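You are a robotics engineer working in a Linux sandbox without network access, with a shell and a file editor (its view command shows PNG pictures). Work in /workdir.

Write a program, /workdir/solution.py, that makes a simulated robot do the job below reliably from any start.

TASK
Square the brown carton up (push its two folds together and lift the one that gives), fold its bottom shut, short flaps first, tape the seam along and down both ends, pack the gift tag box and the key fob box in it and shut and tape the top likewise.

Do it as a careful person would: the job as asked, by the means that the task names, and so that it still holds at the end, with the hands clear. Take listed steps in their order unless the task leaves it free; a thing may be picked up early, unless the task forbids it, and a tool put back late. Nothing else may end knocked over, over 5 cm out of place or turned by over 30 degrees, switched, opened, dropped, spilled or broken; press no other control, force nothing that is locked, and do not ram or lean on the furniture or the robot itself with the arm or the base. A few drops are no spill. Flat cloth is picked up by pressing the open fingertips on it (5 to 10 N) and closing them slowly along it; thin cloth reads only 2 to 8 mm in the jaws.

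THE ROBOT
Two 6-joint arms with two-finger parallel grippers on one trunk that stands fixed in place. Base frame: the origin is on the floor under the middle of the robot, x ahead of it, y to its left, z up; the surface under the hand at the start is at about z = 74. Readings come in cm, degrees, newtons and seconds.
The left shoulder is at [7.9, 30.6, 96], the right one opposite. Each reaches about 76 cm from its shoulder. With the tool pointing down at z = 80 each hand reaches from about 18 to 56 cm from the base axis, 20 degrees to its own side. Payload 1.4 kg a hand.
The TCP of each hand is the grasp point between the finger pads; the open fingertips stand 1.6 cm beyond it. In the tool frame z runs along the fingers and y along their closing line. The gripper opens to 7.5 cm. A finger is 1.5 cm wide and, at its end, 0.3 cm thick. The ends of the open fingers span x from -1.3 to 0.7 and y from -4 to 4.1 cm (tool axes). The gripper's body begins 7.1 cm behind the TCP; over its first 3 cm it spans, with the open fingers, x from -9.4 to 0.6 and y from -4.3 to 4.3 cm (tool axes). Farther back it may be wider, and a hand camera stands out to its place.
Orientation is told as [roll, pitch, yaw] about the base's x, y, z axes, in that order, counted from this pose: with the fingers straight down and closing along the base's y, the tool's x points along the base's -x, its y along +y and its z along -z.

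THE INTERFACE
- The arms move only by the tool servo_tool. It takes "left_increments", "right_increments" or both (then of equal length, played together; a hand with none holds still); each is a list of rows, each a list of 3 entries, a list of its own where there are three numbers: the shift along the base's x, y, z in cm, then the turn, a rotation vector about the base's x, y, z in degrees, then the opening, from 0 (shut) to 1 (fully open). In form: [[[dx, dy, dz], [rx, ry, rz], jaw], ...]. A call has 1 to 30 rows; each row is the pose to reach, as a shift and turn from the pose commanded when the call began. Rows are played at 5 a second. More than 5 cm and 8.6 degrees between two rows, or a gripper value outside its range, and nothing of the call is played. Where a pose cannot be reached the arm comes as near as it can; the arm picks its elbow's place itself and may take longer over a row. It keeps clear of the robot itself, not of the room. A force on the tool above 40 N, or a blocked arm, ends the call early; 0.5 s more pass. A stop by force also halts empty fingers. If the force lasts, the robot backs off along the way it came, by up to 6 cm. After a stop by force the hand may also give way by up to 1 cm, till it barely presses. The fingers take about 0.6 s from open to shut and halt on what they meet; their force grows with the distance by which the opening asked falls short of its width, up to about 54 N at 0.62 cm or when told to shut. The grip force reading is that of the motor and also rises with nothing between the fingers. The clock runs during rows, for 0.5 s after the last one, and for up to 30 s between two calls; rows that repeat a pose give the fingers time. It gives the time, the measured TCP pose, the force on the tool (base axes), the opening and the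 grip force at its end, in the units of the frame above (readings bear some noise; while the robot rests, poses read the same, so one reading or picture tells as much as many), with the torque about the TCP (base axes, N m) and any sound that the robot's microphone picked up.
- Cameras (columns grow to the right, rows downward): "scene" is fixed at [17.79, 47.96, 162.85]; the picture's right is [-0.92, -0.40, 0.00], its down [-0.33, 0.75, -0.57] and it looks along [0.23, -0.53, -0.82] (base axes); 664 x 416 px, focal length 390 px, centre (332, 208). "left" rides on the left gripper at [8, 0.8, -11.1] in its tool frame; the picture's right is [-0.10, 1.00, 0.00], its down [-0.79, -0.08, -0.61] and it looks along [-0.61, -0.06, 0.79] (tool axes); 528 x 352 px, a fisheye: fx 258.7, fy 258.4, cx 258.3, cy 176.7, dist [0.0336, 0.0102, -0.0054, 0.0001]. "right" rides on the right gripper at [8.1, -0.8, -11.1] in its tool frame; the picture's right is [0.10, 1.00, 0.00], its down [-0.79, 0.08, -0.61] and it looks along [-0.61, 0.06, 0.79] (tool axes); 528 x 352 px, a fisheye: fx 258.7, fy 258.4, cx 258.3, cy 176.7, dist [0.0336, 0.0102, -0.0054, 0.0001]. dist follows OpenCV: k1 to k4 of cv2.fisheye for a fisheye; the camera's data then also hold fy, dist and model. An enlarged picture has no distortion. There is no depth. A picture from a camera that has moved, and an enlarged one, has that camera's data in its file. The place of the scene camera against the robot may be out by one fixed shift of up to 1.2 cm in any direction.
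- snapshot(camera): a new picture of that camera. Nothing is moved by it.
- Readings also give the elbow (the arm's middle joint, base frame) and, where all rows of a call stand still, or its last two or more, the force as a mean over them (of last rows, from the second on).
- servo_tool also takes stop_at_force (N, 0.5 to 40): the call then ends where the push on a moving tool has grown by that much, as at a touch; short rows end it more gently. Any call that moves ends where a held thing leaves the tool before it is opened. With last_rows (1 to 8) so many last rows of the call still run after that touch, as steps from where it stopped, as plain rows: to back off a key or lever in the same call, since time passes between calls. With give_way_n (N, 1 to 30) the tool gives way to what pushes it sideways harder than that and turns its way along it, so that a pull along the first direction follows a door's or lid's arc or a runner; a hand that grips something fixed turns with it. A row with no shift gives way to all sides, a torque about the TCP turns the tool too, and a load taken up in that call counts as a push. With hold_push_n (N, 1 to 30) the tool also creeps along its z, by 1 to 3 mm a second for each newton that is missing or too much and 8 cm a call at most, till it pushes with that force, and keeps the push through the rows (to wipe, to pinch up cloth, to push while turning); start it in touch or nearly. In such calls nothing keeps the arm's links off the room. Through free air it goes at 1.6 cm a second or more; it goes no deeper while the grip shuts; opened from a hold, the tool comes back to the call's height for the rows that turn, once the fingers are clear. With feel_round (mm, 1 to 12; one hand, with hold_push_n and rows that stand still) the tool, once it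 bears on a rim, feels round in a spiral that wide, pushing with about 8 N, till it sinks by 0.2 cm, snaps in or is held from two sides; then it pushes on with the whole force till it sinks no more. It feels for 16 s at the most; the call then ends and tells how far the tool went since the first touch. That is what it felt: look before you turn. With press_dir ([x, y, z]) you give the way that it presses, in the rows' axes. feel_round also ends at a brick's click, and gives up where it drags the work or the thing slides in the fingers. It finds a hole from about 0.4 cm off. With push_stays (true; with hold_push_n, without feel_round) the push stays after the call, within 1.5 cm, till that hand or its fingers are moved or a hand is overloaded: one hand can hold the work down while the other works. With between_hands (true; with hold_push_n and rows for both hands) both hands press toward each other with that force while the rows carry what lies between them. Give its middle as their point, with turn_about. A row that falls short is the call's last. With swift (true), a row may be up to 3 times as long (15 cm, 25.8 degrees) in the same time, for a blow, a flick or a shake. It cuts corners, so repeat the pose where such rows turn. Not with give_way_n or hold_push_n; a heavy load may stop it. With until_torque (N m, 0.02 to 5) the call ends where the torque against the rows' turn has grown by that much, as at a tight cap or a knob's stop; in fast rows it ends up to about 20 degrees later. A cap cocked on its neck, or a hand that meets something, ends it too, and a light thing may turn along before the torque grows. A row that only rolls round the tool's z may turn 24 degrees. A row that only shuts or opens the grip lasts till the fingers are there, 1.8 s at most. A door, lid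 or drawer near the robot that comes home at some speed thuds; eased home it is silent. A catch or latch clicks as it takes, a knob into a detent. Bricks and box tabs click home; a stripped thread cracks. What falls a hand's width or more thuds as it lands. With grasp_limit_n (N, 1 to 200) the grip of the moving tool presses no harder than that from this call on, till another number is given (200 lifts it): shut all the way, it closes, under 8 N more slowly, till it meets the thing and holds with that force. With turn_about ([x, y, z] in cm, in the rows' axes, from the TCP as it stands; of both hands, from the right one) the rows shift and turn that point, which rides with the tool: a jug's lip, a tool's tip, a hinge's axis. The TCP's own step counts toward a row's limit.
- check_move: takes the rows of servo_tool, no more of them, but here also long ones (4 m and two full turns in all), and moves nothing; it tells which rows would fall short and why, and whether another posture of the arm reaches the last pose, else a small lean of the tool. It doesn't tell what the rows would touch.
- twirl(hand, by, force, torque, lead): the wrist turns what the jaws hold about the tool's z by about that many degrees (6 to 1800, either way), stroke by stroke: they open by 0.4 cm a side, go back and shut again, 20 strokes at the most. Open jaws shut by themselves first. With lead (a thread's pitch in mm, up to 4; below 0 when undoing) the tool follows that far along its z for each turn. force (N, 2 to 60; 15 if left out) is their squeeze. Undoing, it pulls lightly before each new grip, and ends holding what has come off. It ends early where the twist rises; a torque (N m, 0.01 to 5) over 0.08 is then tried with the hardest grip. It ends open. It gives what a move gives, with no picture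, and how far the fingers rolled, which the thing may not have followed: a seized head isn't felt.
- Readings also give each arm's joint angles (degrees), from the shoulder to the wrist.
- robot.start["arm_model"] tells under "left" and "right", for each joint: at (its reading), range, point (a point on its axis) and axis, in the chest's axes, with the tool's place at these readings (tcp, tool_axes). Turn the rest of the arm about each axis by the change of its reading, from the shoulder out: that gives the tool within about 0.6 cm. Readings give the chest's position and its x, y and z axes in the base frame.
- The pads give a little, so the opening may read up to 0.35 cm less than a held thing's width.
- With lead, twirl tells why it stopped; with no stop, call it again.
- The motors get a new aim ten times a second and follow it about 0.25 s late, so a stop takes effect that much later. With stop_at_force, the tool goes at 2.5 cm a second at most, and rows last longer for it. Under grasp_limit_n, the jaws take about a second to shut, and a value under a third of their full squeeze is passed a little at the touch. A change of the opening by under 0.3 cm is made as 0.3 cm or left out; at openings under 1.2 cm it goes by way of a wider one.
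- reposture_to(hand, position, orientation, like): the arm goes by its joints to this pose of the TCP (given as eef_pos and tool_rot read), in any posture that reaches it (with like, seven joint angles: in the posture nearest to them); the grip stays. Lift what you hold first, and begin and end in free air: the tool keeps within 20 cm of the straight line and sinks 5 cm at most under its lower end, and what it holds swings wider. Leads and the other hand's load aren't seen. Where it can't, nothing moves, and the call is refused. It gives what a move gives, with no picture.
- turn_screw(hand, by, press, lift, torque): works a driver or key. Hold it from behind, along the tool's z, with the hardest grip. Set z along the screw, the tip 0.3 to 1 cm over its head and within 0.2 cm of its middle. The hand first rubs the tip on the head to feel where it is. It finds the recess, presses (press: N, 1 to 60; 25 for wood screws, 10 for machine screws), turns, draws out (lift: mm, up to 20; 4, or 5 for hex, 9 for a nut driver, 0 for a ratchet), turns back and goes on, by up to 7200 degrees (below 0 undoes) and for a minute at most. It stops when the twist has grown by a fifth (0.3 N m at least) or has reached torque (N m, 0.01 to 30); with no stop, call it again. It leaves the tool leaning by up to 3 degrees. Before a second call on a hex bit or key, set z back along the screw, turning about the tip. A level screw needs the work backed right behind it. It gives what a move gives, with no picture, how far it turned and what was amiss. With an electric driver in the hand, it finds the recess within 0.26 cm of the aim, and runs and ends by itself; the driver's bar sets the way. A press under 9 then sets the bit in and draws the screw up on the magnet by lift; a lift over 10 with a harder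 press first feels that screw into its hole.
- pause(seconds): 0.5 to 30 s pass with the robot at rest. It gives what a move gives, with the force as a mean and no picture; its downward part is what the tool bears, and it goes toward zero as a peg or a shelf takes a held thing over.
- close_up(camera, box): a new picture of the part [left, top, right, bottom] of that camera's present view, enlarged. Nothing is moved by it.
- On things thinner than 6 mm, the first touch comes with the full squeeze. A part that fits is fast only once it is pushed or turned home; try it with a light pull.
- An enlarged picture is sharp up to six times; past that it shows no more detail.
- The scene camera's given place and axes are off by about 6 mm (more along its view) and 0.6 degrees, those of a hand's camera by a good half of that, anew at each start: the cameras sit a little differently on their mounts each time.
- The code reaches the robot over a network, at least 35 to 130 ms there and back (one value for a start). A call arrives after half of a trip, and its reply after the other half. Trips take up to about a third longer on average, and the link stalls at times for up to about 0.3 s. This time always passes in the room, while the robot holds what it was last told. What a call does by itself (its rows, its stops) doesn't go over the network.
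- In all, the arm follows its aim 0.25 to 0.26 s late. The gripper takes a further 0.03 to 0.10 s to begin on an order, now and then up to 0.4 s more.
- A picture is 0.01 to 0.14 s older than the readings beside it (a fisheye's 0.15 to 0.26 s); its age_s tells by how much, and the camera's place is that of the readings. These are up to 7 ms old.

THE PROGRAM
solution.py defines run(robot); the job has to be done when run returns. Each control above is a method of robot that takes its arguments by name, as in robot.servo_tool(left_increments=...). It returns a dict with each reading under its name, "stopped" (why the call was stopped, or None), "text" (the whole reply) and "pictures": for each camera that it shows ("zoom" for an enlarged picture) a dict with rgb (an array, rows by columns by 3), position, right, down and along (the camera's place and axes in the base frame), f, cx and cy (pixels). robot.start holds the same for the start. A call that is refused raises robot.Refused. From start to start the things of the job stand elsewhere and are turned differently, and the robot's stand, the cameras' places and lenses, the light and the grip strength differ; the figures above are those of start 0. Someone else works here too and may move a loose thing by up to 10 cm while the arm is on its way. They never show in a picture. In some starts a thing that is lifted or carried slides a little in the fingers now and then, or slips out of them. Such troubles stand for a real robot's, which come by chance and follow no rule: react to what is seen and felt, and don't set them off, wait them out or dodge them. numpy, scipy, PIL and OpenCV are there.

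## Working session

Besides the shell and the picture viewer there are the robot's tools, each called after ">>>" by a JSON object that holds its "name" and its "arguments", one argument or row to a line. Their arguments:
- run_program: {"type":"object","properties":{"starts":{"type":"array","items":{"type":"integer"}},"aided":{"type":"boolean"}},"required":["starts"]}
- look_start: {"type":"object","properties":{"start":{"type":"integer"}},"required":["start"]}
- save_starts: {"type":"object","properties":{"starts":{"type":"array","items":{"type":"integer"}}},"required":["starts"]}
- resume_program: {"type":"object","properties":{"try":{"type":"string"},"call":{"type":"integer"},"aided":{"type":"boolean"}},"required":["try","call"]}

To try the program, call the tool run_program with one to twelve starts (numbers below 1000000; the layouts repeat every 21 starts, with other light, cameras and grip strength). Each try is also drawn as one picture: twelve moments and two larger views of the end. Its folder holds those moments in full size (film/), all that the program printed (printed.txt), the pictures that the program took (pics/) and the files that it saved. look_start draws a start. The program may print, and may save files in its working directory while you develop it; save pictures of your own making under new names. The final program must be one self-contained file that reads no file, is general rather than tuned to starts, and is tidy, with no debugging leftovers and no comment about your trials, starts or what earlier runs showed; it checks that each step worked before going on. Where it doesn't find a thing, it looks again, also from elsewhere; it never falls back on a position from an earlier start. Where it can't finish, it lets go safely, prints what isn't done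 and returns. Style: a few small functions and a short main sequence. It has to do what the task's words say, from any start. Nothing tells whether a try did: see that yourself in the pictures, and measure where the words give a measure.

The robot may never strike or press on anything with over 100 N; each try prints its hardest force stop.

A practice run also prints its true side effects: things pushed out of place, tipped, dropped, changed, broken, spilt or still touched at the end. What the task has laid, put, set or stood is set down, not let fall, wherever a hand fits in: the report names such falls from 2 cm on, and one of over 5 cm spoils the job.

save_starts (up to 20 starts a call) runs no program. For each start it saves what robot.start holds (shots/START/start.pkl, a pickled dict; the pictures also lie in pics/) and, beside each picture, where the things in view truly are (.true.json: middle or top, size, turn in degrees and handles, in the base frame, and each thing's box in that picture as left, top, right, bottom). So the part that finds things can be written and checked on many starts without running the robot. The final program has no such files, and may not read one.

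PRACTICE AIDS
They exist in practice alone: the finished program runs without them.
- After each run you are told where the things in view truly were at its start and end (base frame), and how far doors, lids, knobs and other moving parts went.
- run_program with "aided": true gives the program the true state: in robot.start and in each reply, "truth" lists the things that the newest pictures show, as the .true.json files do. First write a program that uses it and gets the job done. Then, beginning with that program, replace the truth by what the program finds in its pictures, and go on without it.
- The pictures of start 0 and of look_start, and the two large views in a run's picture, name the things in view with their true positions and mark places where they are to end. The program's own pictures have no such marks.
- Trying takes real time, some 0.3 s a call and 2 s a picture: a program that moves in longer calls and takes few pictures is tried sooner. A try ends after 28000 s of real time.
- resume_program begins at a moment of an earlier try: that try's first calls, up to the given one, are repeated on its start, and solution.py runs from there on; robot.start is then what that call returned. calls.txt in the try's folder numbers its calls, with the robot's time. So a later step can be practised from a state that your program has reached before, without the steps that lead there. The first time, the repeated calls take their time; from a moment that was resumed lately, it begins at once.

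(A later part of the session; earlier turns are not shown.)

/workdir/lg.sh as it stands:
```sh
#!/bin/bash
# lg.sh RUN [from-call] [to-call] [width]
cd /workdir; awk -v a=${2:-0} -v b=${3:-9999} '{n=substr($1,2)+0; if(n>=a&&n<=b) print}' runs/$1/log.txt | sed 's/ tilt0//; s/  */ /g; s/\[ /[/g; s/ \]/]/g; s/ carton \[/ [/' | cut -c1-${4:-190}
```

>>> {"name": "run_program", "arguments": {
  "starts": [21,22,23,25],
  "aided": true
}}

```text
start 21: the program ran to its end; ended at 1096 s after 562 calls; force stops 0; side effects: none; picture: runs/111_start21/film.png
truly, at the start (base frame, cm): brown carton middle [45.4, -25.7, 74.2], turned -101.0 degrees; gift tag box middle [63.6, -5.3, 77.7], turned -51.0 degrees; brown carton inside top [41.1, -24.9, 81.8], turned -101.0 degrees; key fob box middle [57.7, 8.7, 77.0], turned 59.0 degrees; brown carton back bottom flap middle [33.8, -38.7, 75.1], turned to 0.0 degrees (shut 90.0, open 0.0); brown carton front bottom flap middle [36.7, -24.0, 74.2], turned to 0.0 degrees (shut 90.0, open 0.0); brown carton left bottom flap middle [37.8, -20.6, 74.8], turned to 0.0 degrees (shut 90.0, open 0.0); brown carton back wall middle [42.5, -40.4, 75.1], turned to 178.0 degrees (shut 90.0, open 0.0); brown carton left wall middle [46.1, -22.3, 74.8], turned to 2.0 degrees (shut 90.0, open 0.0); brown carton back top flap middle [51.2, -42.2, 75.1], turned to 0.0 degrees (shut 90.0, open 0.0); brown carton left top flap middle [54.5, -24.0, 74.8], turned to 0.0 degrees (shut 90.0, open 0.0); brown carton front top flap middle [54.2, -27.5, 74.2], turned to 0.0 degrees (shut 90.0, open 0.0)
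truly, at the end (base frame, cm): brown carton middle [41.3, -4.0, 79.2], turned 133.0 degrees; gift tag box middle [51.5, -3.6, 78.5], turned -53.0 degrees; key fob box middle [46.8, 1.1, 77.3], turned 128.0 degrees; brown carton front top flap middle [42.3, -3.1, 87.9], turned to 21.1 degrees (shut 90.0, open 0.0); brown carton right top flap middle [41.9, 6.7, 83.5], turned to 95.5 degrees (shut 90.0, open 0.0); brown carton right wall middle [39.3, 9.5, 79.2], turned to 89.1 degrees (shut 90.0, open 0.0); brown carton back top flap middle [50.5, 4.8, 87.1], turned to 43.3 degrees (shut 90.0, open 0.0)
truly, parts that move: brown carton back bottom flap turns from 90 (shut) to 0 (open) degrees: 0 at the start, -4 to 90.5 on the way, 90 at the end; brown carton front bottom flap turns from 90 (shut) to 0 (open) degrees: 0 at the start, 0 to 90.5 on the way, 90 at the end; brown carton left bottom flap turns from 90 (shut) to 0 (open) degrees: 0 at the start, 0 to 168 on the way, 89.7 at the end; brown carton back wall turns from 90 (shut) to 0 (open) degrees: 178 at the start, 45 to 178 on the way, 90.9 at the end; brown carton left wall turns from 90 (shut) to 0 (open) degrees: 2 at the start, 2 to 135 on the way, 89.1 at the end; brown carton back top flap turns from 90 (shut) to 0 (open) degrees: 0 at the start, -1.4 to 82.7 on the way, 43.3 at the end; brown carton left top flap turns from 90 (shut) to 0 (open) degrees: 0 at the start, 0 to 94.5 on the way, 85.5 at the end; brown carton front top flap turns from 90 (shut) to 0 (open) degrees: 0 at the start, -1 to 50.4 on the way, 21.1 at the end
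[73] Trouble: right hand out of reach, approached as far as the arm can: row 1 (row 1: the arm can't take that pose from this posture; short by 0.0 cm and 5.0 degrees)
[90] Trouble: left hand out of reach, approached as far as the arm can: row 1 (row 1: the arm can't take that pose from this posture; short by 0.0 cm and 3.0 degrees)
[360] Trouble: the brown carton may have been moved
[533] Trouble: stopped in row 13 (left hand): the held thing left the tool; the commanded pose is now the measured one
[556] Trouble: no hand can move the tape gun
[560] Trouble: no hand can move the tape gun
[562] Not done: taping the top

start 22: the program ran to its end; ended at 1393 s after 682 calls; force stops 0; side effects: none; picture: runs/111_start22/film.png
truly, at the start (base frame, cm): brown carton middle [44.4, -16.6, 74.2], turned -104.0 degrees; gift tag box middle [51.8, 1.7, 77.7], turned 69.0 degrees; brown carton inside top [40.1, -15.5, 81.8], turned -104.0 degrees; key fob box middle [52.6, 12.9, 77.0], turned -109.0 degrees; brown carton back bottom flap middle [32.2, -29.0, 75.1], turned to 0.0 degrees (shut 90.0, open 0.0); brown carton back wall middle [40.8, -31.1, 75.1], turned to 178.0 degrees (shut 90.0, open 0.0); brown carton front bottom flap middle [35.8, -14.5, 74.2], turned to 0.0 degrees (shut 90.0, open 0.0); brown carton left bottom flap middle [37.0, -11.1, 74.8], turned to 0.0 degrees (shut 90.0, open 0.0); brown carton left wall middle [45.2, -13.1, 74.8], turned to 2.0 degrees (shut 90.0, open 0.0); brown carton back top flap middle [49.5, -33.2, 75.1], turned to 0.0 degrees (shut 90.0, open 0.0); brown carton front top flap middle [53.0, -18.7, 74.2], turned to 0.0 degrees (shut 90.0, open 0.0); brown carton left top flap middle [53.5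, -15.2, 74.8], turned to 0.0 degrees (shut 90.0, open 0.0); blue tape gun middle [47.1, -56.3, 76.9], turned 0.0 degrees
truly, at the end (base frame, cm): brown carton middle [42.0, -9.8, 79.2], turned 159.0 degrees; brown carton front top flap middle [43.4, -6.2, 84.3], turned to 90.2 degrees (shut 90.0, open 0.0); brown carton right top flap middle [37.8, 0.1, 83.6], turned to 95.4 degrees (shut 90.0, open 0.0); brown carton right wall middle [34.2, 1.4, 79.2], turned to 89.2 degrees (shut 90.0, open 0.0); brown carton back top flap middle [45.9, 1.1, 84.3], turned to 90.3 degrees (shut 90.0, open 0.0); brown carton left top flap middle [51.5, -5.3, 83.9], turned to 90.0 degrees (shut 90.0, open 0.0); brown carton back wall middle [47.3, 4.6, 79.2], turned to 90.8 degrees (shut 90.0, open 0.0)
truly, parts that move: brown carton back bottom flap turns from 90 (shut) to 0 (open) degrees: 0 at the start, -2.4 to 90.5 on the way, 90 at the end; brown carton back wall turns from 90 (shut) to 0 (open) degrees: 178 at the start, 45 to 178 on the way, 90.8 at the end; brown carton front bottom flap turns from 90 (shut) to 0 (open) degrees: 0 at the start, -0.3 to 90.5 on the way, 90 at the end; brown carton left bottom flap turns from 90 (shut) to 0 (open) degrees: 0 at the start, 0 to 167.5 on the way, 89.7 at the end; brown carton left wall turns from 90 (shut) to 0 (open) degrees: 2 at the start, 2 to 135 on the way, 89.2 at the end; brown carton back top flap turns from 90 (shut) to 0 (open) degrees: 0 at the start, -2.1 to 90.4 on the way, 90.3 at the end; brown carton front top flap turns from 90 (shut) to 0 (open) degrees: 0 at the start, -0.8 to 90.3 on the way, 90.2 at the end; brown carton left top flap turns from 90 (shut) to 0 (open) degrees: 0 at the start, 0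 to 99.5 on the way, 90 at the end
[275] Trouble: the roller hasn't come over the far edge
[381] Trouble: stopped in row 1 (right hand): the held thing left the tool; the commanded pose is now the measured one
[662] Trouble: the tape gun may have been moved
[682] Done.

start 23: the program ran to its end; ended at 1163 s after 594 calls; force stops 0; side effects: none; picture: runs/111_start23/film.png
truly, at the start (base frame, cm): brown carton middle [52.4, -11.4, 74.2], turned -90.0 degrees; gift tag box middle [65.0, 11.3, 77.7], turned -63.0 degrees; brown carton inside top [48.0, -11.4, 81.8], turned -90.0 degrees; key fob box middle [49.6, 19.3, 77.0], turned -171.0 degrees; brown carton front bottom flap middle [43.5, -11.3, 74.2], turned to 0.0 degrees (shut 90.0, open 0.0); brown carton back bottom flap middle [43.5, -26.3, 75.1], turned to 0.0 degrees (shut 90.0, open 0.0); brown carton left bottom flap middle [43.9, -7.8, 74.8], turned to 0.0 degrees (shut 90.0, open 0.0); brown carton back wall middle [52.4, -26.4, 75.1], turned to 178.0 degrees (shut 90.0, open 0.0); brown carton left wall middle [52.4, -7.9, 74.8], turned to 2.0 degrees (shut 90.0, open 0.0); brown carton left top flap middle [60.9, -7.9, 74.8], turned to 0.0 degrees (shut 90.0, open 0.0); brown carton front top flap middle [61.3, -11.4, 74.2], turned to 0.0 degrees (shut 90.0, open 0.0); brown carton back top flap middle [61.2, -26.4, 75.1], turned to 0.0 degrees (shut 90.0, open 0.0)
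truly, at the end (base frame, cm): brown carton middle [41.7, -11.1, 79.2], turned 159.0 degrees; brown carton front top flap middle [43.1, -7.5, 84.3], turned to 90.2 degrees (shut 90.0, open 0.0); brown carton right top flap middle [37.5, -1.2, 83.6], turned to 95.5 degrees (shut 90.0, open 0.0); brown carton right wall middle [33.9, 0.1, 79.2], turned to 89.3 degrees (shut 90.0, open 0.0); brown carton back top flap middle [45.7, -0.2, 84.3], turned to 90.3 degrees (shut 90.0, open 0.0); brown carton left top flap middle [51.3, -6.5, 83.9], turned to 90.0 degrees (shut 90.0, open 0.0); brown carton back wall middle [47.0, 3.4, 79.2], turned to 90.7 degrees (shut 90.0, open 0.0)
truly, parts that move: brown carton front bottom flap turns from 90 (shut) to 0 (open) degrees: 0 at the start, 0 to 90.4 on the way, 90 at the end; brown carton back bottom flap turns from 90 (shut) to 0 (open) degrees: 0 at the start, -2.5 to 90.5 on the way, 90 at the end; brown carton left bottom flap turns from 90 (shut) to 0 (open) degrees: 0 at the start, 0 to 167.5 on the way, 89.7 at the end; brown carton back wall turns from 90 (shut) to 0 (open) degrees: 178 at the start, 45 to 178 on the way, 90.7 at the end; brown carton left wall turns from 90 (shut) to 0 (open) degrees: 2 at the start, 2 to 135 on the way, 89.3 at the end; brown carton left top flap turns from 90 (shut) to 0 (open) degrees: 0 at the start, 0 to 94.3 on the way, 90 at the end; brown carton front top flap turns from 90 (shut) to 0 (open) degrees: 0 at the start, -1 to 90.3 on the way, 90.2 at the end; brown carton back top flap turns from 90 (shut) to 0 (open) degrees: 0 at the start, -1.9 to 90.4 on the way, 90.3 at the end
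[183] Trouble: the fold doesn't give
[225] Trouble: the brown carton may have been moved
[446] Trouble: the key fob box isn't in the fingers
[594] Done.

start 25: the program ran to its end; ended at 1104 s after 565 calls; force stops 0; side effects: none; picture: runs/111_start25/film.png
truly, at the start (base frame, cm): brown carton middle [46.0, -15.9, 74.2], turned -81.0 degrees; gift tag box middle [52.9, 2.1, 77.7], turned -98.0 degrees; brown carton inside top [41.6, -16.5, 81.8], turned -81.0 degrees; key fob box middle [57.4, 15.0, 77.0], turned 171.0 degrees; brown carton front bottom flap middle [37.2, -17.2, 74.2], turned to 0.0 degrees (shut 90.0, open 0.0); brown carton left bottom flap middle [37.1, -13.7, 74.8], turned to 0.0 degrees (shut 90.0, open 0.0); brown carton back bottom flap middle [39.5, -32.0, 75.1], turned to 0.0 degrees (shut 90.0, open 0.0); brown carton left wall middle [45.5, -12.4, 74.8], turned to 2.0 degrees (shut 90.0, open 0.0); brown carton back wall middle [48.2, -30.7, 75.1], turned to 178.0 degrees (shut 90.0, open 0.0); brown carton left top flap middle [53.9, -11.1, 74.8], turned to 0.0 degrees (shut 90.0, open 0.0); brown carton front top flap middle [54.8, -14.5, 74.2], turned to 0.0 degrees (shut 90.0, open 0.0); brown carton back top flap middle [57.0, -29.3, 75.1], turned to 0.0 degrees (shut 90.0, open 0.0)
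truly, at the end (base frame, cm): brown carton middle [42.2, -9.6, 79.2], turned 160.0 degrees; brown carton front top flap middle [43.5, -6.0, 84.3], turned to 90.1 degrees (shut 90.0, open 0.0); brown carton right top flap middle [37.9, 0.2, 83.6], turned to 95.4 degrees (shut 90.0, open 0.0); brown carton right wall middle [34.3, 1.5, 79.2], turned to 89.2 degrees (shut 90.0, open 0.0); brown carton back top flap middle [46.0, 1.3, 84.3], turned to 90.3 degrees (shut 90.0, open 0.0); brown carton left top flap middle [51.7, -4.9, 83.9], turned to 90.0 degrees (shut 90.0, open 0.0); brown carton back wall middle [47.3, 4.9, 79.2], turned to 90.8 degrees (shut 90.0, open 0.0)
truly, parts that move: brown carton front bottom flap turns from 90 (shut) to 0 (open) degrees: 0 at the start, -0.6 to 90.4 on the way, 90 at the end; brown carton left bottom flap turns from 90 (shut) to 0 (open) degrees: 0 at the start, 0 to 167.9 on the way, 89.7 at the end; brown carton back bottom flap turns from 90 (shut) to 0 (open) degrees: 0 at the start, -4.3 to 90.5 on the way, 90 at the end; brown carton left wall turns from 90 (shut) to 0 (open) degrees: 2 at the start, 2 to 135 on the way, 89.2 at the end; brown carton back wall turns from 90 (shut) to 0 (open) degrees: 178 at the start, 45 to 178 on the way, 90.8 at the end; brown carton left top flap turns from 90 (shut) to 0 (open) degrees: 0 at the start, 0 to 97.7 on the way, 90 at the end; brown carton front top flap turns from 90 (shut) to 0 (open) degrees: 0 at the start, -3.7 to 90.3 on the way, 90.1 at the end; brown carton back top flap turns from 90 (shut) to 0 (open) degrees: 0 at the start, -1.9 to 90.4 on the way, 90.3 at the end
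[259] Trouble: stopped in row 22 (left hand): the held thing left the tool; the commanded pose is now the measured one
[565] Done.
```

```bash
cd /workdir; ./lg.sh 111_start21 46 125 210; echo; ./lg.sh 111_start21 350 375 210; echo; ./lg.sh 111_start21 480 570 210
```

```text
[46 60s] find<find_things #3 71/1.00 d2.6 fob [57.4 9.1 -31.3] err [-0.3 0.4 -0.3] z77.0
[46 60s] ===== making room
[53 74s] confirm<take #4 77/1.00 d0.2 fob [57.2 9.1 -32.6] err [-0.5 0.4 -1.6] z77.0
[61 89s] relocate<set_boxes_aside #5 78/1.00 d0.2 fob [60.3 21.5 -12.4] err [-0.7 0.4 -1.4] z77.0
[68 101s] confirm<take #6 34/0.50 d0.8 tag [64. -5.9 36.8] err [0.4 -0.6 -2.2] z77.7
[73 116s] grip<put_down right hand out of reach, approached as far as the arm can: row 1 (row 1: the arm can't take that pose from this posture; short by 0.0 cm and 5.0 degre
[73 116s] Trouble: right hand out of reach, approached as far as the arm can: row 1 (row 1: the arm can't take that pose from this posture; short by 0.0 cm and 5.0 degrees)
[80 123s] find<relocate #7 52/0.70 d1.9 tag [51.7 12.7 -0.7] err [1.3 0.1 -2.7] z77.7
[85 132s] confirm<take #8 70/1.00 d1.7 tag [50.1 13. 1.] err [-0.3 0.4 -1.] z77.7
[90 145s] grip<put_down left hand out of reach, approached as far as the arm can: row 1 (row 1: the arm can't take that pose from this posture; short by 0.0 cm and 3.0 degree
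[90 145s] Trouble: left hand out of reach, approached as far as the arm can: row 1 (row 1: the arm can't take that pose from this posture; short by 0.0 cm and 3.0 degrees)
[97 152s] find<relocate #9 80/1.00 d1.3 tag [59.7 12.4 -12.6] err [-0.4 0.4 -0.6] z77.7
[101 160s] confirm<slide #10 114/0.74 d0.6 [44.4 -33.1 -102.9] err [0.4 -0. -1.6] z74.6 th2 
[103 172s] slide r miss[-0.1 -0.1 -0.3] [39.9 -10.4 -103.3] z74.6 th2 
[109 178s] find<lay_out #11 153/0.61 d2.5 [40. -9.9 -105.4] err [0.1 0.4 -2.1] z74.6 th2 

[354 691s] find<turn_to #35 267/0.79 d0.2 on90,89,89,97 [43.8 -2. 176.3] err [-0. 0. -0.9] z85.4 tilt3 th87 FB90 RB94 BB90 LB95
[360 699s] confirm<tumble #36 110/0.50 d1.8 on90,89,89,97 [43.5 -3.8 185.9] err [-0.3 -1.8 8.8] z85.4 tilt3 th87 FB90 BB90 LB95
[360 699s] Trouble: the brown carton may have been moved
[368 711s] find<turn_to #37 261/0.80 d0.2 on90,87,87,97 [43.8 -2.2 177.5] err [-0. -0.1 0.4] z85.4 tilt3 th87 FB90 BB90 LB95
[374 720s] confirm<tumble #38 104/0.48 d0.4 on90,87,87,97 [43.9 -2.6 177.3] err [0.1 -0.5 0.1] z85.4 tilt3 th87 FB90 BB90 LB95
[375 724s] tumble l miss[-0.2 -0.2 0.3] r miss[0.3 0.1 0.3] [44. -2.2 -2.3] z85.5 tilt3 th87 FB90 BB90 LB95

[480 922s] crease l miss[0.1 0. 0.3] [42.6 -1.7 90.9] z79.2 th87 FB90 RT96 BB90 BT30 LB90 LT94
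[483 932s] MOVED gift tag box [42.5 -8.4 -3.] [50.3 -25.9 2.] drag_by_flap<fold_flaps
[483 932s] MOVED key fob box [42.3 -1.8 179.] [49.5 -19.4 183.] drag_by_flap<fold_flaps
[483 932s] drag_by_flap l miss[-0.8 0. 0.3] [49.8 -19.3 95.4] z79.2 th87 FB90 RT96 BB90 BT29 LB90 LT80
[484 935s] crease l miss[-0.6 -0.5 0.2] [50.5 -19.9 94.6] z79.2 th87 FB90 RT96 BB90 BT83 LB90 LT89
[486 943s] crease l miss[-0.3 -0.4 0.2] [50.6 -20. 95.5] z79.2 th87 FB90 RT96 BB90 BT44 LB90 LT84
[494 953s] find<fold_flaps #55 293/0.81 d1.4 st92,43,3,98 [50.6 -20.6 95.6] err [-0.1 -0.5 0.1] z79.2 th87 FB90 RB92 RT96 BB90 BT44 LB90 LT84
[498 959s] confirm<take_flap #56 116/0.76 d1.1 st93,40,-1,98 [51.2 -21.4 96.8] err [0.6 -1.4 1.3] z79.2 th87 FB90 RB92 RT96 BB90 BT44 LB90 LT84
[501 965s] drag_by_flap l miss[-0.3 -0.4 0.3] [50.3 -18.8 96.1] z79.3 th87 FB90 RB92 RT96 BB90 BT44 LB90 LT84
[502 967s] crease l miss[0.4 -0.3 1.3] [51.2 -18.5 98.2] z79.8 tilt5 th89 FB90 FT21 RB92 RT96 BB90 BT42 LB90 LT85
[503 970s] MOVED gift tag box [52.1 -25.1 3.] [54.5 -24.7 5.] crease<set_crease
[503 970s] MOVED key fob box [50.8 -18.6 184.] [52.6 -18.4 187.] crease<set_crease
[503 970s] crease l miss[3.3 0.8 5.5] [53.4 -18.1 100.6] z82.4 tilt20 th89 FB90 FT50 RB92 RT96 BB90 BT42 LB90 LT88
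[505 978s] MOVED gift tag box [54.4 -24.7 5.] [51.5 -25.2 0.] crease<set_crease
[505 978s] MOVED key fob box [52.6 -18.5 187.] [50.6 -18.7 181.] crease<set_crease
[505 978s] crease l miss[0.1 -0.1 0.2] [50.8 -18.6 95.5] z79.3 th89 FB90 FT41 RB92 RT96 BB90 BT42 LB90 LT87
[506 982s] MOVED gift tag box [51.5 -25.2 0.] [50. -4.7 66.] drag_by_flap<fold_flaps
[506 982s] MOVED key fob box [50.6 -18.7 181.] [43.7 -2.8 247.] drag_by_flap<fold_flaps
[506 982s] drag_by_flap l miss[0.1 -0.2 0.2] [43.7 -2.6 161.] z79.3 th89 FB90 FT42 RB92 RT96 BB90 BT42 LB90 LT87
[514 992s] find<fold_flaps #57 271/0.81 d1.2 st93,42,31,98 [44. -2.2 157.9] err [0.1 -0.1 -1.2] z79.3 th89 FB90 FT27 RT96 BB90 BT42 LB90 LT85
[514 992s] ===== taping the top
[517 996s] confirm<shut_flaps #58 101/0.74 d0.9 st92,35,31,100 [43.5 -3. 158.] err [-0.3 -0.8 -1.] z79.3 th89 FB90 FT27 RT96 BB90 BT42 LB90 LT85
[518 1003s] MOVED key fob box [43.8 -2.4 245.] [44.8 -0.7 236.] shut_flaps<tape_shut
[518 1003s] shut_flaps l miss[-2.2 -1.5 -0.9] [44.8 -0.5 150.5] z79.3 th89 FB90 FT28 RT96 BB90 BT45 LB90 LT86
[521 1005s] find<shut_flaps #59 114/0.76 d2.5 st92,90,90,100 [44.6 -0.7 150.5] err [-0.2 -0.3 -0.1] z79.3 th89 FB90 FT28 RT96 BB90 BT45 LB90 LT86
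[524 1010s] confirm<take #60 106/0.93 d0.2 gun [47.1 -46.3 -101.8] err [0.1 -0.7 0.2] 
[529 1029s] roller [-12.1 0.1 -0.6] push [5.8 0.8 1.2] axis [-0.3 0.4] slope 88 slack 38 [44.8 -0.3 151.] z79.2 th
[531 1037s] roller [-9.9 0.6 0.7] push [0.2 0.3 -5.2] axis [0.5 1.1] slope 87 slack 43 [44.8 -0.3 151.1] z79.2 th
[532 1038s] roller [-8.4 0.6 0.6] push [0.7 0.2 -4.9] axis [1. 1.1] slope 86 slack 51 [44.8 -0.3 151.1] z79.2 th
[533 1042s] STOP run_tape<tape_shut stopped in row 13 (left hand): the held thing left the tool; the commanded pose is now the measured one
[533 1042s] MOVED gift tag box [50.7 -3.5 55.] [51.7 -2.1 44.] run_tape<tape_shut
[533 1042s] MOVED key fob box [44.8 -0.5 237.] [46.5 2. 225.] run_tape<tape_shut
[533 1042s] Trouble: stopped in row 13 (left hand): the held thing left the tool; the commanded pose is now the measured one
[535 1048s] STOP travel<let_go stopped in row 17 (right hand): the held thing left the tool; the commanded pose is now the measured one
[535 1048s] MOVED gift tag box [51.7 -2.1 44.] [51.5 -3.6 37.] travel<let_go
[541 1054s] NOT FOUND find<tape_shut #61 0/0.00 d0.0 gun [47.1 -46.3 -101.8] err [-12.2 -21.3 15.2] 
[545 1064s] NOT FOUND find<tape_shut #62 12/0.19 d0.0 gun [47.1 -46.3 -101.8] err [-12.2 -21.3 15.2] 
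[548 1069s] find<tape_shut #63 34/0.83 d24.7 gun [62.7 -27.2 -136.6] err [3.4 -2.2 -19.6] 
[554 1080s] find<tape_shut #64 198/0.68 d2.9 st91,41,26,99 [46.8 1.1 135.5] err [-0.1 -0.2 2.7] z79.2 th89 FB90 FT21 RB92 RT96 BB90 BT43 LB90 LT86
[556 1087s] Trouble: no hand can move the tape gun
[560 1092s] Trouble: no hand can move the tape gun
[562 1096s] Not done: taping the top
```

View /workdir/runs/111_start21/film.png

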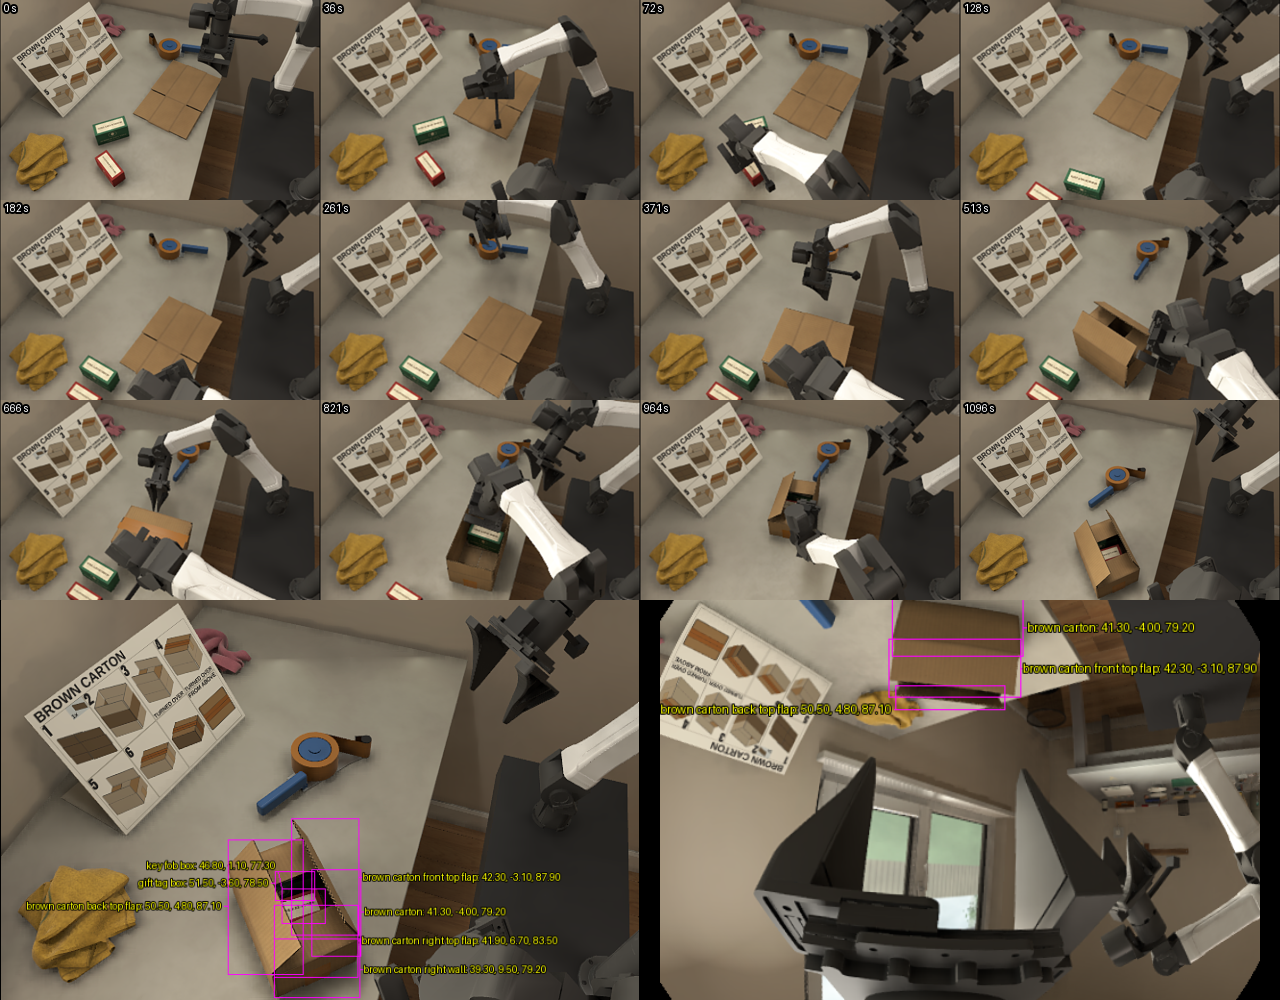

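```bash
cd /workdir && ./lg.sh 111_start22 255 400 200; echo; ./lg.sh 111_start22 640 690 200
```

```text
[258 445s] find<fold_flaps #24 278/0.88 d1.5 st88,45,33,98 [44. -1.4 159.7] err [0.3 0. -0.7] z86.6 th87 FB30 RB95 BB44 LB95
[258 445s] ===== taping the bottom
[261 448s] confirm<shut_flaps #25 119/0.93 d0.4 st88,46,33,99 [43.8 -1.1 159.6] err [0.2 0.4 -0.8] z86.6 th87 FB30 RB95 BB44 LB95
[262 455s] shut_flaps l miss[-0.9 2.2 -0.9] [42.1 -5. -18.5] z86.7 th87 FB39 RB95 BB29 LB95
[265 457s] find<shut_flaps #26 104/0.72 d3.4 st91,90,89,99 [42.9 -4.3 159.4] err [0.8 0.6 -2.] z86.7 th87 FB39 RB95 BB29 LB95
[268 462s] confirm<take #27 99/0.91 d1.3 gun [46.7 -47.2 -101.9] err [-0.2 -0.7 0.1] 
[273 480s] roller [-10.5 0.5 -0.4] push [4.9 -0.7 -0.3] axis [-0.1 0.8] slope 91 slack 25 [40.7 -5. -25.] z87.0 tilt2 th
[275 487s] roller [-10.7 2. -1.8] push [1.4 -0.2 -0.6] axis [2.5 4.4] slope 88 slack 28 [40.7 -5. -24.9] z87.0 tilt2 th
[275 487s] Trouble: the roller hasn't come over the far edge
[283 503s] find<tape_shut #28 67/0.74 d1.7 gun [46.3 -48.8 -100.2] err [-0.2 -1. -0.2] 
[289 510s] find<tape_shut #29 238/0.82 d2.4 st88,37,40,96 [40.6 -4.2 151.2] err [0.3 0. -0.1] z86.6 th87 FB38 RB95 BB37 LB96
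[293 518s] confirm<take_flap #30 127/0.73 d0.3 st89,38,39,96 [40.9 -4.2 152.1] err [0.6 0. 0.8] z86.6 th87 FB38 RB95 BB37 LB96
[296 524s] drag_by_flap l miss[-0.1 0. 0.2] [44.3 -2.6 -17.7] z86.7 th87 FB38 RB95 BB38 LB96
[304 533s] find<place_carton #31 288/0.90 d0.5 st88,56,38,96 [44.9 -2.6 162.5] err [0.5 0. 0.1] z86.6 th87 FB38 RB95 BB38 LB96
[307 536s] confirm<shut_flaps #32 122/0.92 d0.4 st88,42,40,97 [44.7 -2.2 162.] err [0.3 0.4 -0.4] z86.6 th87 FB38 RB95 BB38 LB96
[308 543s] shut_flaps l miss[-0.7 -0.1 -0.3] [44.5 -2.1 -17.9] z86.6 th87 FB90 RB95 BB90 BT3 LB95
[311 545s] find<shut_flaps #33 113/0.88 d0.1 st88,89,87,97 [44.8 -2.1 160.9] err [0.3 -0. -1.2] z86.6 th87 FB90 RB95 BB90 BT3 LB95
[314 550s] confirm<take #34 91/0.77 d0.1 gun [46.3 -48.7 -100.2] err [-0.2 -0.9 -0.2] 
[319 570s] run_tape<tape_shut heard: rip, rip
[319 570s] roller [-11.6 0.2 -0.3] push [5.4 -0.4 -0.3] axis [0.6 0.5] slope 89 slack 23 [44.4 -2. -17.9] z86.6 th
[321 577s] roller [-9.8 0.1 1.1] push [0.1 0.3 -5.8] axis [0.3 0.4] slope 87 slack 28 [44.5 -2. -17.9] z86.6 th
[322 579s] run_tape<tape_shut heard: rip
[322 579s] roller [-8.3 0.2 1.1] push [0.5 -0. -5.8] axis [0.8 0.3] slope 86 slack 34 [44.5 -2. -17.9] z86.6 th
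[323 584s] run_tape l miss[0. -0. -0.1] [44.5 -2. -17.9] z86.6 th87 FB90 RB95 BB90 BT3 LB95
[325 593s] run_tape<tape_shut heard: rip, rip
[327 601s] run_tape<tape_shut heard: snap
[327 601s] roller [9.5 0.4 1.1] push [0.1 -0.2 -6.3] axis [0.4 0.9] slope 44 slack 37 [44.4 -2.1 -18.] z86.6 th
[329 608s] run_tape l miss[-0.4 0. -0.4] [44.4 -2.1 -18.] z86.6 th87 FB90 RB95 BB90 LB95
[330 614s] roller [12.9 0.1 -1.3] push [-0.6 -0.9 -0.7] axis [0.1 -0.] slope 44 slack 34 [44.4 -2.1 -18.] z86.6 th
[331 618s] roller [11.9 -0.1 -5.] push [-6.6 -0.1 -0.7] axis [0.6 -0.7] slope 43 slack 26 [44.4 -2.1 -17.9] z86.6 th
[332 621s] roller [14.8 0. -5.6] push [1.3 1.4 1.3] axis [-0.3 0.4] slope 44 slack 27 [44.4 -2.1 -17.9] z86.6 th
[333 624s] run_tape l miss[-0.1 0.1 -0.4] [44.4 -2.2 -17.9] z86.6 th87 FB90 RB95 BB90 LB95
[335 631s] roller [20.5 -0.1 4.] push [0. 0.9 0.6] axis [0.1 -0.5] slope 75 slack 37 [44.4 -2.2 -17.9] z86.6 th
[342 646s] find<tape_shut #35 63/0.66 d0.1 gun [47. -45.9 -101.1] err [-0. -0.3 -0.1] 
[348 653s] find<tape_shut #36 312/0.84 d0.3 st88,88,89,97 [44.8 -2.4 161.7] err [0.3 -0.2 -0.5] z86.6 th87 FB90 RB95 BB90 LB95
[351 657s] confirm<shut_flaps #37 117/0.92 d0.5 st88,90,89,97 [44.8 -1.9 161.4] err [0.3 0.2 -0.8] z86.6 th87 FB90 RB95 BB90 LB95
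[352 664s] shut_flaps l miss[-1.6 0.2 -0.3] [44.7 -1.5 -18.4] z86.6 th88 FB90 RB95 BB90 BT4 LB95
[355 666s] find<shut_flaps #38 146/0.90 d0.4 st86,89,89,97 [45.1 -1.8 162.3] err [0.4 -0.3 0.8] z86.6 th88 FB90 RB95 BB90 BT4 LB95
[358 670s] confirm<take #39 90/0.82 d0.5 gun [46.8 -46.4 -101.] err [-0.2 -0.8 0.] 
[363 692s] run_tape<tape_shut heard: rip, rip
[363 692s] roller [-11.4 0.2 -0.3] push [5.3 -0.2 -0.1] axis [0.1 0.5] slope 89 slack 22 [44.7 -1.5 -18.3] z86.6 th
[364 699s] run_tape<tape_shut heard: rip
[365 700s] roller [-10.1 0. 1.3] push [0.2 0.2 -6.] axis [0.1 0.1] slope 87 slack 24 [44.7 -1.5 -18.3] z86.6 th
[366 701s] roller [-8.7 0. 1.3] push [0.6 0.1 -5.8] axis [0.9 0.] slope 86 slack 33 [44.7 -1.5 -18.3] z86.6 th
[367 706s] run_tape l miss[0.1 0.1 -0.] [44.7 -1.5 -18.4] z86.6 th88 FB90 BB90 BT4 LB95
[369 715s] run_tape<tape_shut heard: rip, rip, rip, rip
[370 722s] run_tape<tape_shut heard: rip, rip, rip, rip
[371 724s] run_tape<tape_shut heard: rip
[371 724s] roller [9.5 0.2 1.2] push [-0.1 -0.2 -6.5] axis [0.7 0.2] slope 44 slack 36 [44.6 -1.6 -18.4] z86.6 th
[373 730s] run_tape l miss[-0.4 0.1 -0.4] [44.6 -1.7 -18.4] z86.6 th88 FB90 BB90 LB95
[374 737s] roller [13. -0.1 -1.2] push [-0.9 -1.2 -1.1] axis [0. -0.2] slope 44 slack 33 [44.6 -1.6 -18.4] z86.6 th
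[375 741s] run_tape<tape_shut heard: rip, rip
[375 741s] roller [12.1 -0.3 -4.8] push [-8. -1.3 -1.6] axis [0.6 -1.2] slope 44 slack 26 [44.6 -1.7 -18.5] z86.6 th
[376 744s] roller [15.1 0. -5.5] push [-1.1 -1.3 -1.2] axis [0. -0.1] slope 44 slack 26 [44.6 -1.7 -18.4] z86.6 th
[377 747s] run_tape l miss[-0.1 0. -0.1] [44.6 -1.7 -18.4] z86.6 th88 FB90 BB90 LB95
[379 754s] run_tape<tape_shut heard: snap
[379 754s] roller [20.5 -0.2 4.2] push [-0. 0.5 0.2] axis [-0.2 -0.7] slope 75 slack 36 [44.6 -1.7 -18.4] z86.6 th
[381 761s] STOP put_down<tape_shut stopped in row 1 (right hand): the held thing left the tool; the commanded pose is now the measured one
[381 761s] Trouble: stopped in row 1 (right hand): the held thing left the tool; the commanded pose is now the measured one
[388 769s] find<tape_shut #40 68/0.70 d3.2 gun [44.6 -46.6 -105.7] err [-0. -0.8 1.3] 
[394 776s] find<tape_shut #41 252/0.77 d0.6 st88,63,58,98 [44.9 -2.3 160.6] err [0.3 -0.6 -0.9] z86.6 th88 FB90 RB95 BB90 LB95
[397 780s] confirm<shut_flaps #42 94/0.77 d0.9 st89,88,50,97 [45. -1.5 161.2] err [0.4 0.3 -0.4] z86.6 th88 FB90 RB95 BB90 LB95
[398 787s] shut_flaps l miss[-1.6 0.3 -0.3] [44.9 -1.1 -18.9] z86.6 th88 FB90 RB95 BB90 BT3 LB95

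[640 1306s] run_tape<tape_shut heard: rip, rip, snap, rip
[640 1306s] roller [11.9 0.3 -5.2] push [-7. -0.8 -0.7] axis [0.4 0.4] slope 43 slack 26 [44.6 -2.6 159.1] z79.2 th
[641 1309s] roller [14.8 0.1 -5.5] push [0.7 0.9 0.9] axis [-0.2 0.] slope 44 slack 27 [44.7 -2.6 159.1] z79.2 th
[642 1312s] run_tape l miss[-0.1 0.1 -0.4] [44.6 -2.6 159.] z79.2 th89 FB90 FT90 RT95 BB90 BT90 LB90 LT90
[644 1319s] run_tape<tape_shut heard: snap
[644 1319s] roller [20.4 -0.1 3.9] push [0.2 0.8 0.9] axis [0. 0.] slope 75 slack 33 [44.7 -2.6 159.1] z79.2 th
[651 1334s] find<tape_shut #74 59/0.68 d1.8 gun [46.4 -47.7 -99.5] err [-0.2 -1.5 0.5] 
[657 1342s] find<tape_shut #75 366/0.89 d0.1 st92,89,89,97 [44.6 -2.7 158.2] err [-0. -0.2 -0.9] z79.2 th89 FB90 FT90 RT95 BB90 BT90 LB90 LT90
[662 1352s] confirm<take #76 80/0.96 d1.8 gun [46.8 -45.9 -100.2] err [0.2 0.3 -0.2] 
[662 1352s] Trouble: the tape gun may have been moved
[667 1358s] find<relocate #77 62/0.78 d1.7 gun [46.8 -46. -99.4] err [0.2 0.2 0.6] 
[672 1370s] confirm<take #78 83/0.97 d0.2 gun [46.9 -45.8 -100.3] err [0.3 0.4 -0.3] 
[680 1388s] relocate<tidy_up #79 81/0.98 d0.1 gun [36.5 -58.5 -0.6] err [-1.1 -0.4 -0.6] 
[682 1393s] Done.
```

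```bash
cd /workdir && ./lg.sh 111_start23 165 240 200; echo; ./lg.sh 111_start23 425 470 200; echo; ./lg.sh 111_start25 240 300 200
```

```text
[166 273s] find<lay_out #16 224/0.82 d0.4 [39.8 -7.7 -89.6] err [0.2 0. -1.3] z74.6 th2 
[172 280s] confirm<meet_folds #17 189/0.77 d0.2 [39.8 -8. -90.5] err [0.2 -0.2 -2.2] z74.6 th2 
[180 294s] push_folds l miss[-0.1 -0.2 0.1] r miss[-0.4 0.4 -0.3] [39.6 -7.6 -88.8] z75.1 tilt1 th2 
[181 296s] push_folds l miss[-0.3 -0.4 0.2] r miss[-0.3 0.5 0.] [39.7 -7.7 -89.] z75.2 tilt2 th2 
[182 300s] push_folds l miss[-0.2 -0. 0.1] r miss[0.2 -1.1 -0.5] [40. -7.3 -88.3] z78.0 tilt11 th2 
[183 303s] push_folds l miss[-0.2 0.1 0.] r miss[-0.1 -0. 0.1] [39.8 -7.7 -88.7] z74.7 th2 
[183 303s] Trouble: the fold doesn't give
[191 313s] find<square_up #18 206/0.79 d0.7 [39.9 -8.7 -90.9] err [0.2 0.3 -1.6] z74.6 th2 
[197 323s] confirm<meet_folds #19 185/0.76 d0.6 [39.9 -9.3 -90.8] err [0.2 -0.3 -1.4] z74.6 th2 
[206 338s] push_folds l miss[-0.1 -0.3 0.1] r miss[-0.3 0.4 -0.] [39.6 -8.7 -90.] z75.2 th6 
[207 339s] push_folds l miss[-0.6 -0.4 0.2] r miss[-0.4 0.6 0.2] [39.6 -8.7 -90.2] z75.3 th7 
[208 343s] push_folds l miss[-0.3 -0.1 0.1] r miss[0.1 -0.8 -0.3] [39.8 -8.3 -89.7] z78.2 tilt7 th12 
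[210 354s] push_folds l miss[-0.2 0.3 0.1] r miss[0.3 -1.2 1.3] [40.1 3. -91.5] z80.6 tilt3 th135 
[212 366s] push_folds l miss[-0.2 0.3 0.1] r miss[-0.5 -0. 0.5] [39.8 -5. -91.4] z81.2 th65 
[213 368s] push_folds l miss[-0. 0. -0.4] r miss[0. 0.2 -0.1] [39.8 -5.1 -91.3] z81.2 th65 
[219 375s] find<square_up #20 248/0.76 d2.3 ly65,0,0,0 [40. -5.3 -92.7] err [0.2 -0.2 -1.4] z81.2 th65 
[219 375s] ===== folding the bottom shut
[225 389s] confirm<tumble #21 193/0.53 d0.4 ly67,0,0,0 [39.9 -4.9 -84.] err [0.1 0.2 7.4] z81.2 th65 
[225 389s] Trouble: the brown carton may have been moved
[233 402s] find<turn_to #22 200/0.62 d0.2 ly65,0,0,0 [40.1 -5.1 -93.1] err [0.3 0. -1.8] z81.2 th65 
[239 413s] confirm<tumble #23 192/0.54 d0.6 ly69,0,0,0 [39.8 -5.6 -87.8] err [-0. -0.5 3.5] z81.2 th65 
[240 417s] tumble l miss[-0.3 -0.1 0.6] r miss[0.1 -0. 0.7] [39.9 -5.3 -91.] z81.9 th89 

[427 803s] lower_in l miss[0.1 0.2 0.3] [42. -1.8 91.7] z79.2 th87 FB90 BB90 LB92
[428 809s] lower_in l miss[0. 0.2 0.1] [42. -1.8 91.7] z79.2 th87 FB90 BB90 LB90
[430 814s] lower_in l miss[-0.1 -0.1 -0.2] [42. -1.8 91.7] z79.2 th87 FB90 BB90 LB90
[436 819s] find<pack #48 322/0.91 d0.2 st92,-1,-0,-1 [42.6 -1.8 90.] err [0.6 -0. -1.7] z79.2 th87 FB90 BB90 LB90
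[439 822s] find<pack #49 43/0.96 d0.5 fob [60.3 21.4 168.2] err [0.3 0.2 -0.8] z77.0
[444 831s] confirm<take #50 72/1.00 d0.4 fob [60.4 21.8 167.2] err [0.4 0.6 -1.8] z77.0
[445 834s] MOVED key fob box [60. 21.2 -11.] [65.2 13.5 -13.] take<relocate
[446 838s] Trouble: the key fob box isn't in the fingers
[451 844s] find<relocate #51 48/1.00 d9.5 fob [65.4 13.7 166.] err [0.2 0.4 -1.] z77.0
[454 848s] find<relocate #52 63/0.68 d0.1 fob [65.4 13.6 166.] err [0.2 0.3 -1.] z77.0
[459 858s] confirm<take #53 66/1.00 d0.3 fob [65.7 13.7 165.8] err [0.5 0.4 -1.2] z77.0
[467 874s] relocate<pack #54 68/1.00 d0.1 fob [42.9 21. 179.8] err [-0.3 0.4 -1.2] z77.0
[470 878s] confirm<take #55 74/1.00 d0.4 fob [43.2 20.8 -0.1] err [0. 0.2 -1.1] z77.0

[242 431s] drag_by_flap l miss[0.1 -0.2 0.2] [51. -18.8 -82.3] z86.7 th88 RB96 BB44 LB96
[243 433s] crease l miss[0.8 -0.3 1.6] [52.1 -18.6 -81.6] z87.6 tilt5 th90 FB20 RB96 BB44 LB96
[244 436s] crease l miss[1.9 0.1 5.3] [52. -19.4 -80.] z89.9 tilt22 th90 FB51 RB96 BB44 LB96
[246 444s] crease l miss[0. -0.2 0.2] [51. -18.9 -82.8] z86.8 tilt1 th87 FB42 RB95 BB44 LB96
[247 448s] drag_by_flap l miss[0.2 -0.1 0.5] [44.1 -2.4 -17.1] z87.0 tilt2 th87 FB42 RB95 BB44 LB96
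[255 457s] find<fold_flaps #24 264/0.85 d1.1 st88,46,32,98 [44.3 -1.6 158.5] err [0.2 0.3 -0.2] z86.6 th88 FB30 RB95 BB45 LB96
[255 457s] ===== taping the bottom
[258 460s] confirm<shut_flaps #25 112/0.88 d0.2 st88,47,37,96 [44.5 -1.6 158.5] err [0.4 0.3 -0.2] z86.6 th88 FB30 RB95 BB45 LB96
[259 466s] STOP shut_flaps<tape_shut stopped in row 22 (left hand): the held thing left the tool; the commanded pose is now the measured one
[259 466s] Trouble: stopped in row 22 (left hand): the held thing left the tool; the commanded pose is now the measured one
[266 475s] find<tape_shut #26 66/0.96 d0.4 gun [46.7 -46.6 -101.] err [-0.4 -0.4 1.] 
[272 482s] find<tape_shut #27 319/0.86 d3.2 st89,47,39,98 [43.2 -4.5 159.5] err [0.1 0.4 -1.9] z86.6 th88 FB39 RB95 BB47 LB96
[276 488s] confirm<take_flap #28 122/0.75 d0.4 st89,43,37,98 [43.3 -4.8 162.3] err [0.1 0.1 0.9] z86.6 th88 FB39 RB95 BB47 LB96
[279 494s] drag_by_flap l miss[-0.3 -0.1 0.] [44.6 -2.9 -18.3] z86.7 th87 FB37 RB95 BB47 LB95
[287 503s] find<place_carton #29 250/0.82 d0.5 st88,47,38,98 [44.8 -2.6 161.3] err [0.2 0.3 -0.4] z86.6 th87 FB37 RB95 BB47 LB95
[290 506s] confirm<shut_flaps #30 106/0.85 d0.1 st88,48,39,99 [45. -2.6 161.4] err [0.4 0.3 -0.3] z86.6 th87 FB37 RB95 BB47 LB95
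[291 513s] shut_flaps l miss[-0.5 0.3 -0.2] [44.5 -2.9 -18.5] z86.6 th87 FB90 RB95 BB90 LB95
[294 515s] find<shut_flaps #31 109/0.79 d0.1 st88,90,92,100 [45.1 -2.6 160.9] err [0.6 0.3 -0.6] z86.6 th87 FB90 RB95 BB90 LB95
[297 520s] confirm<take #32 91/0.89 d0.1 gun [46.7 -46.7 -101.6] err [-0.4 -0.5 0.4] 
```

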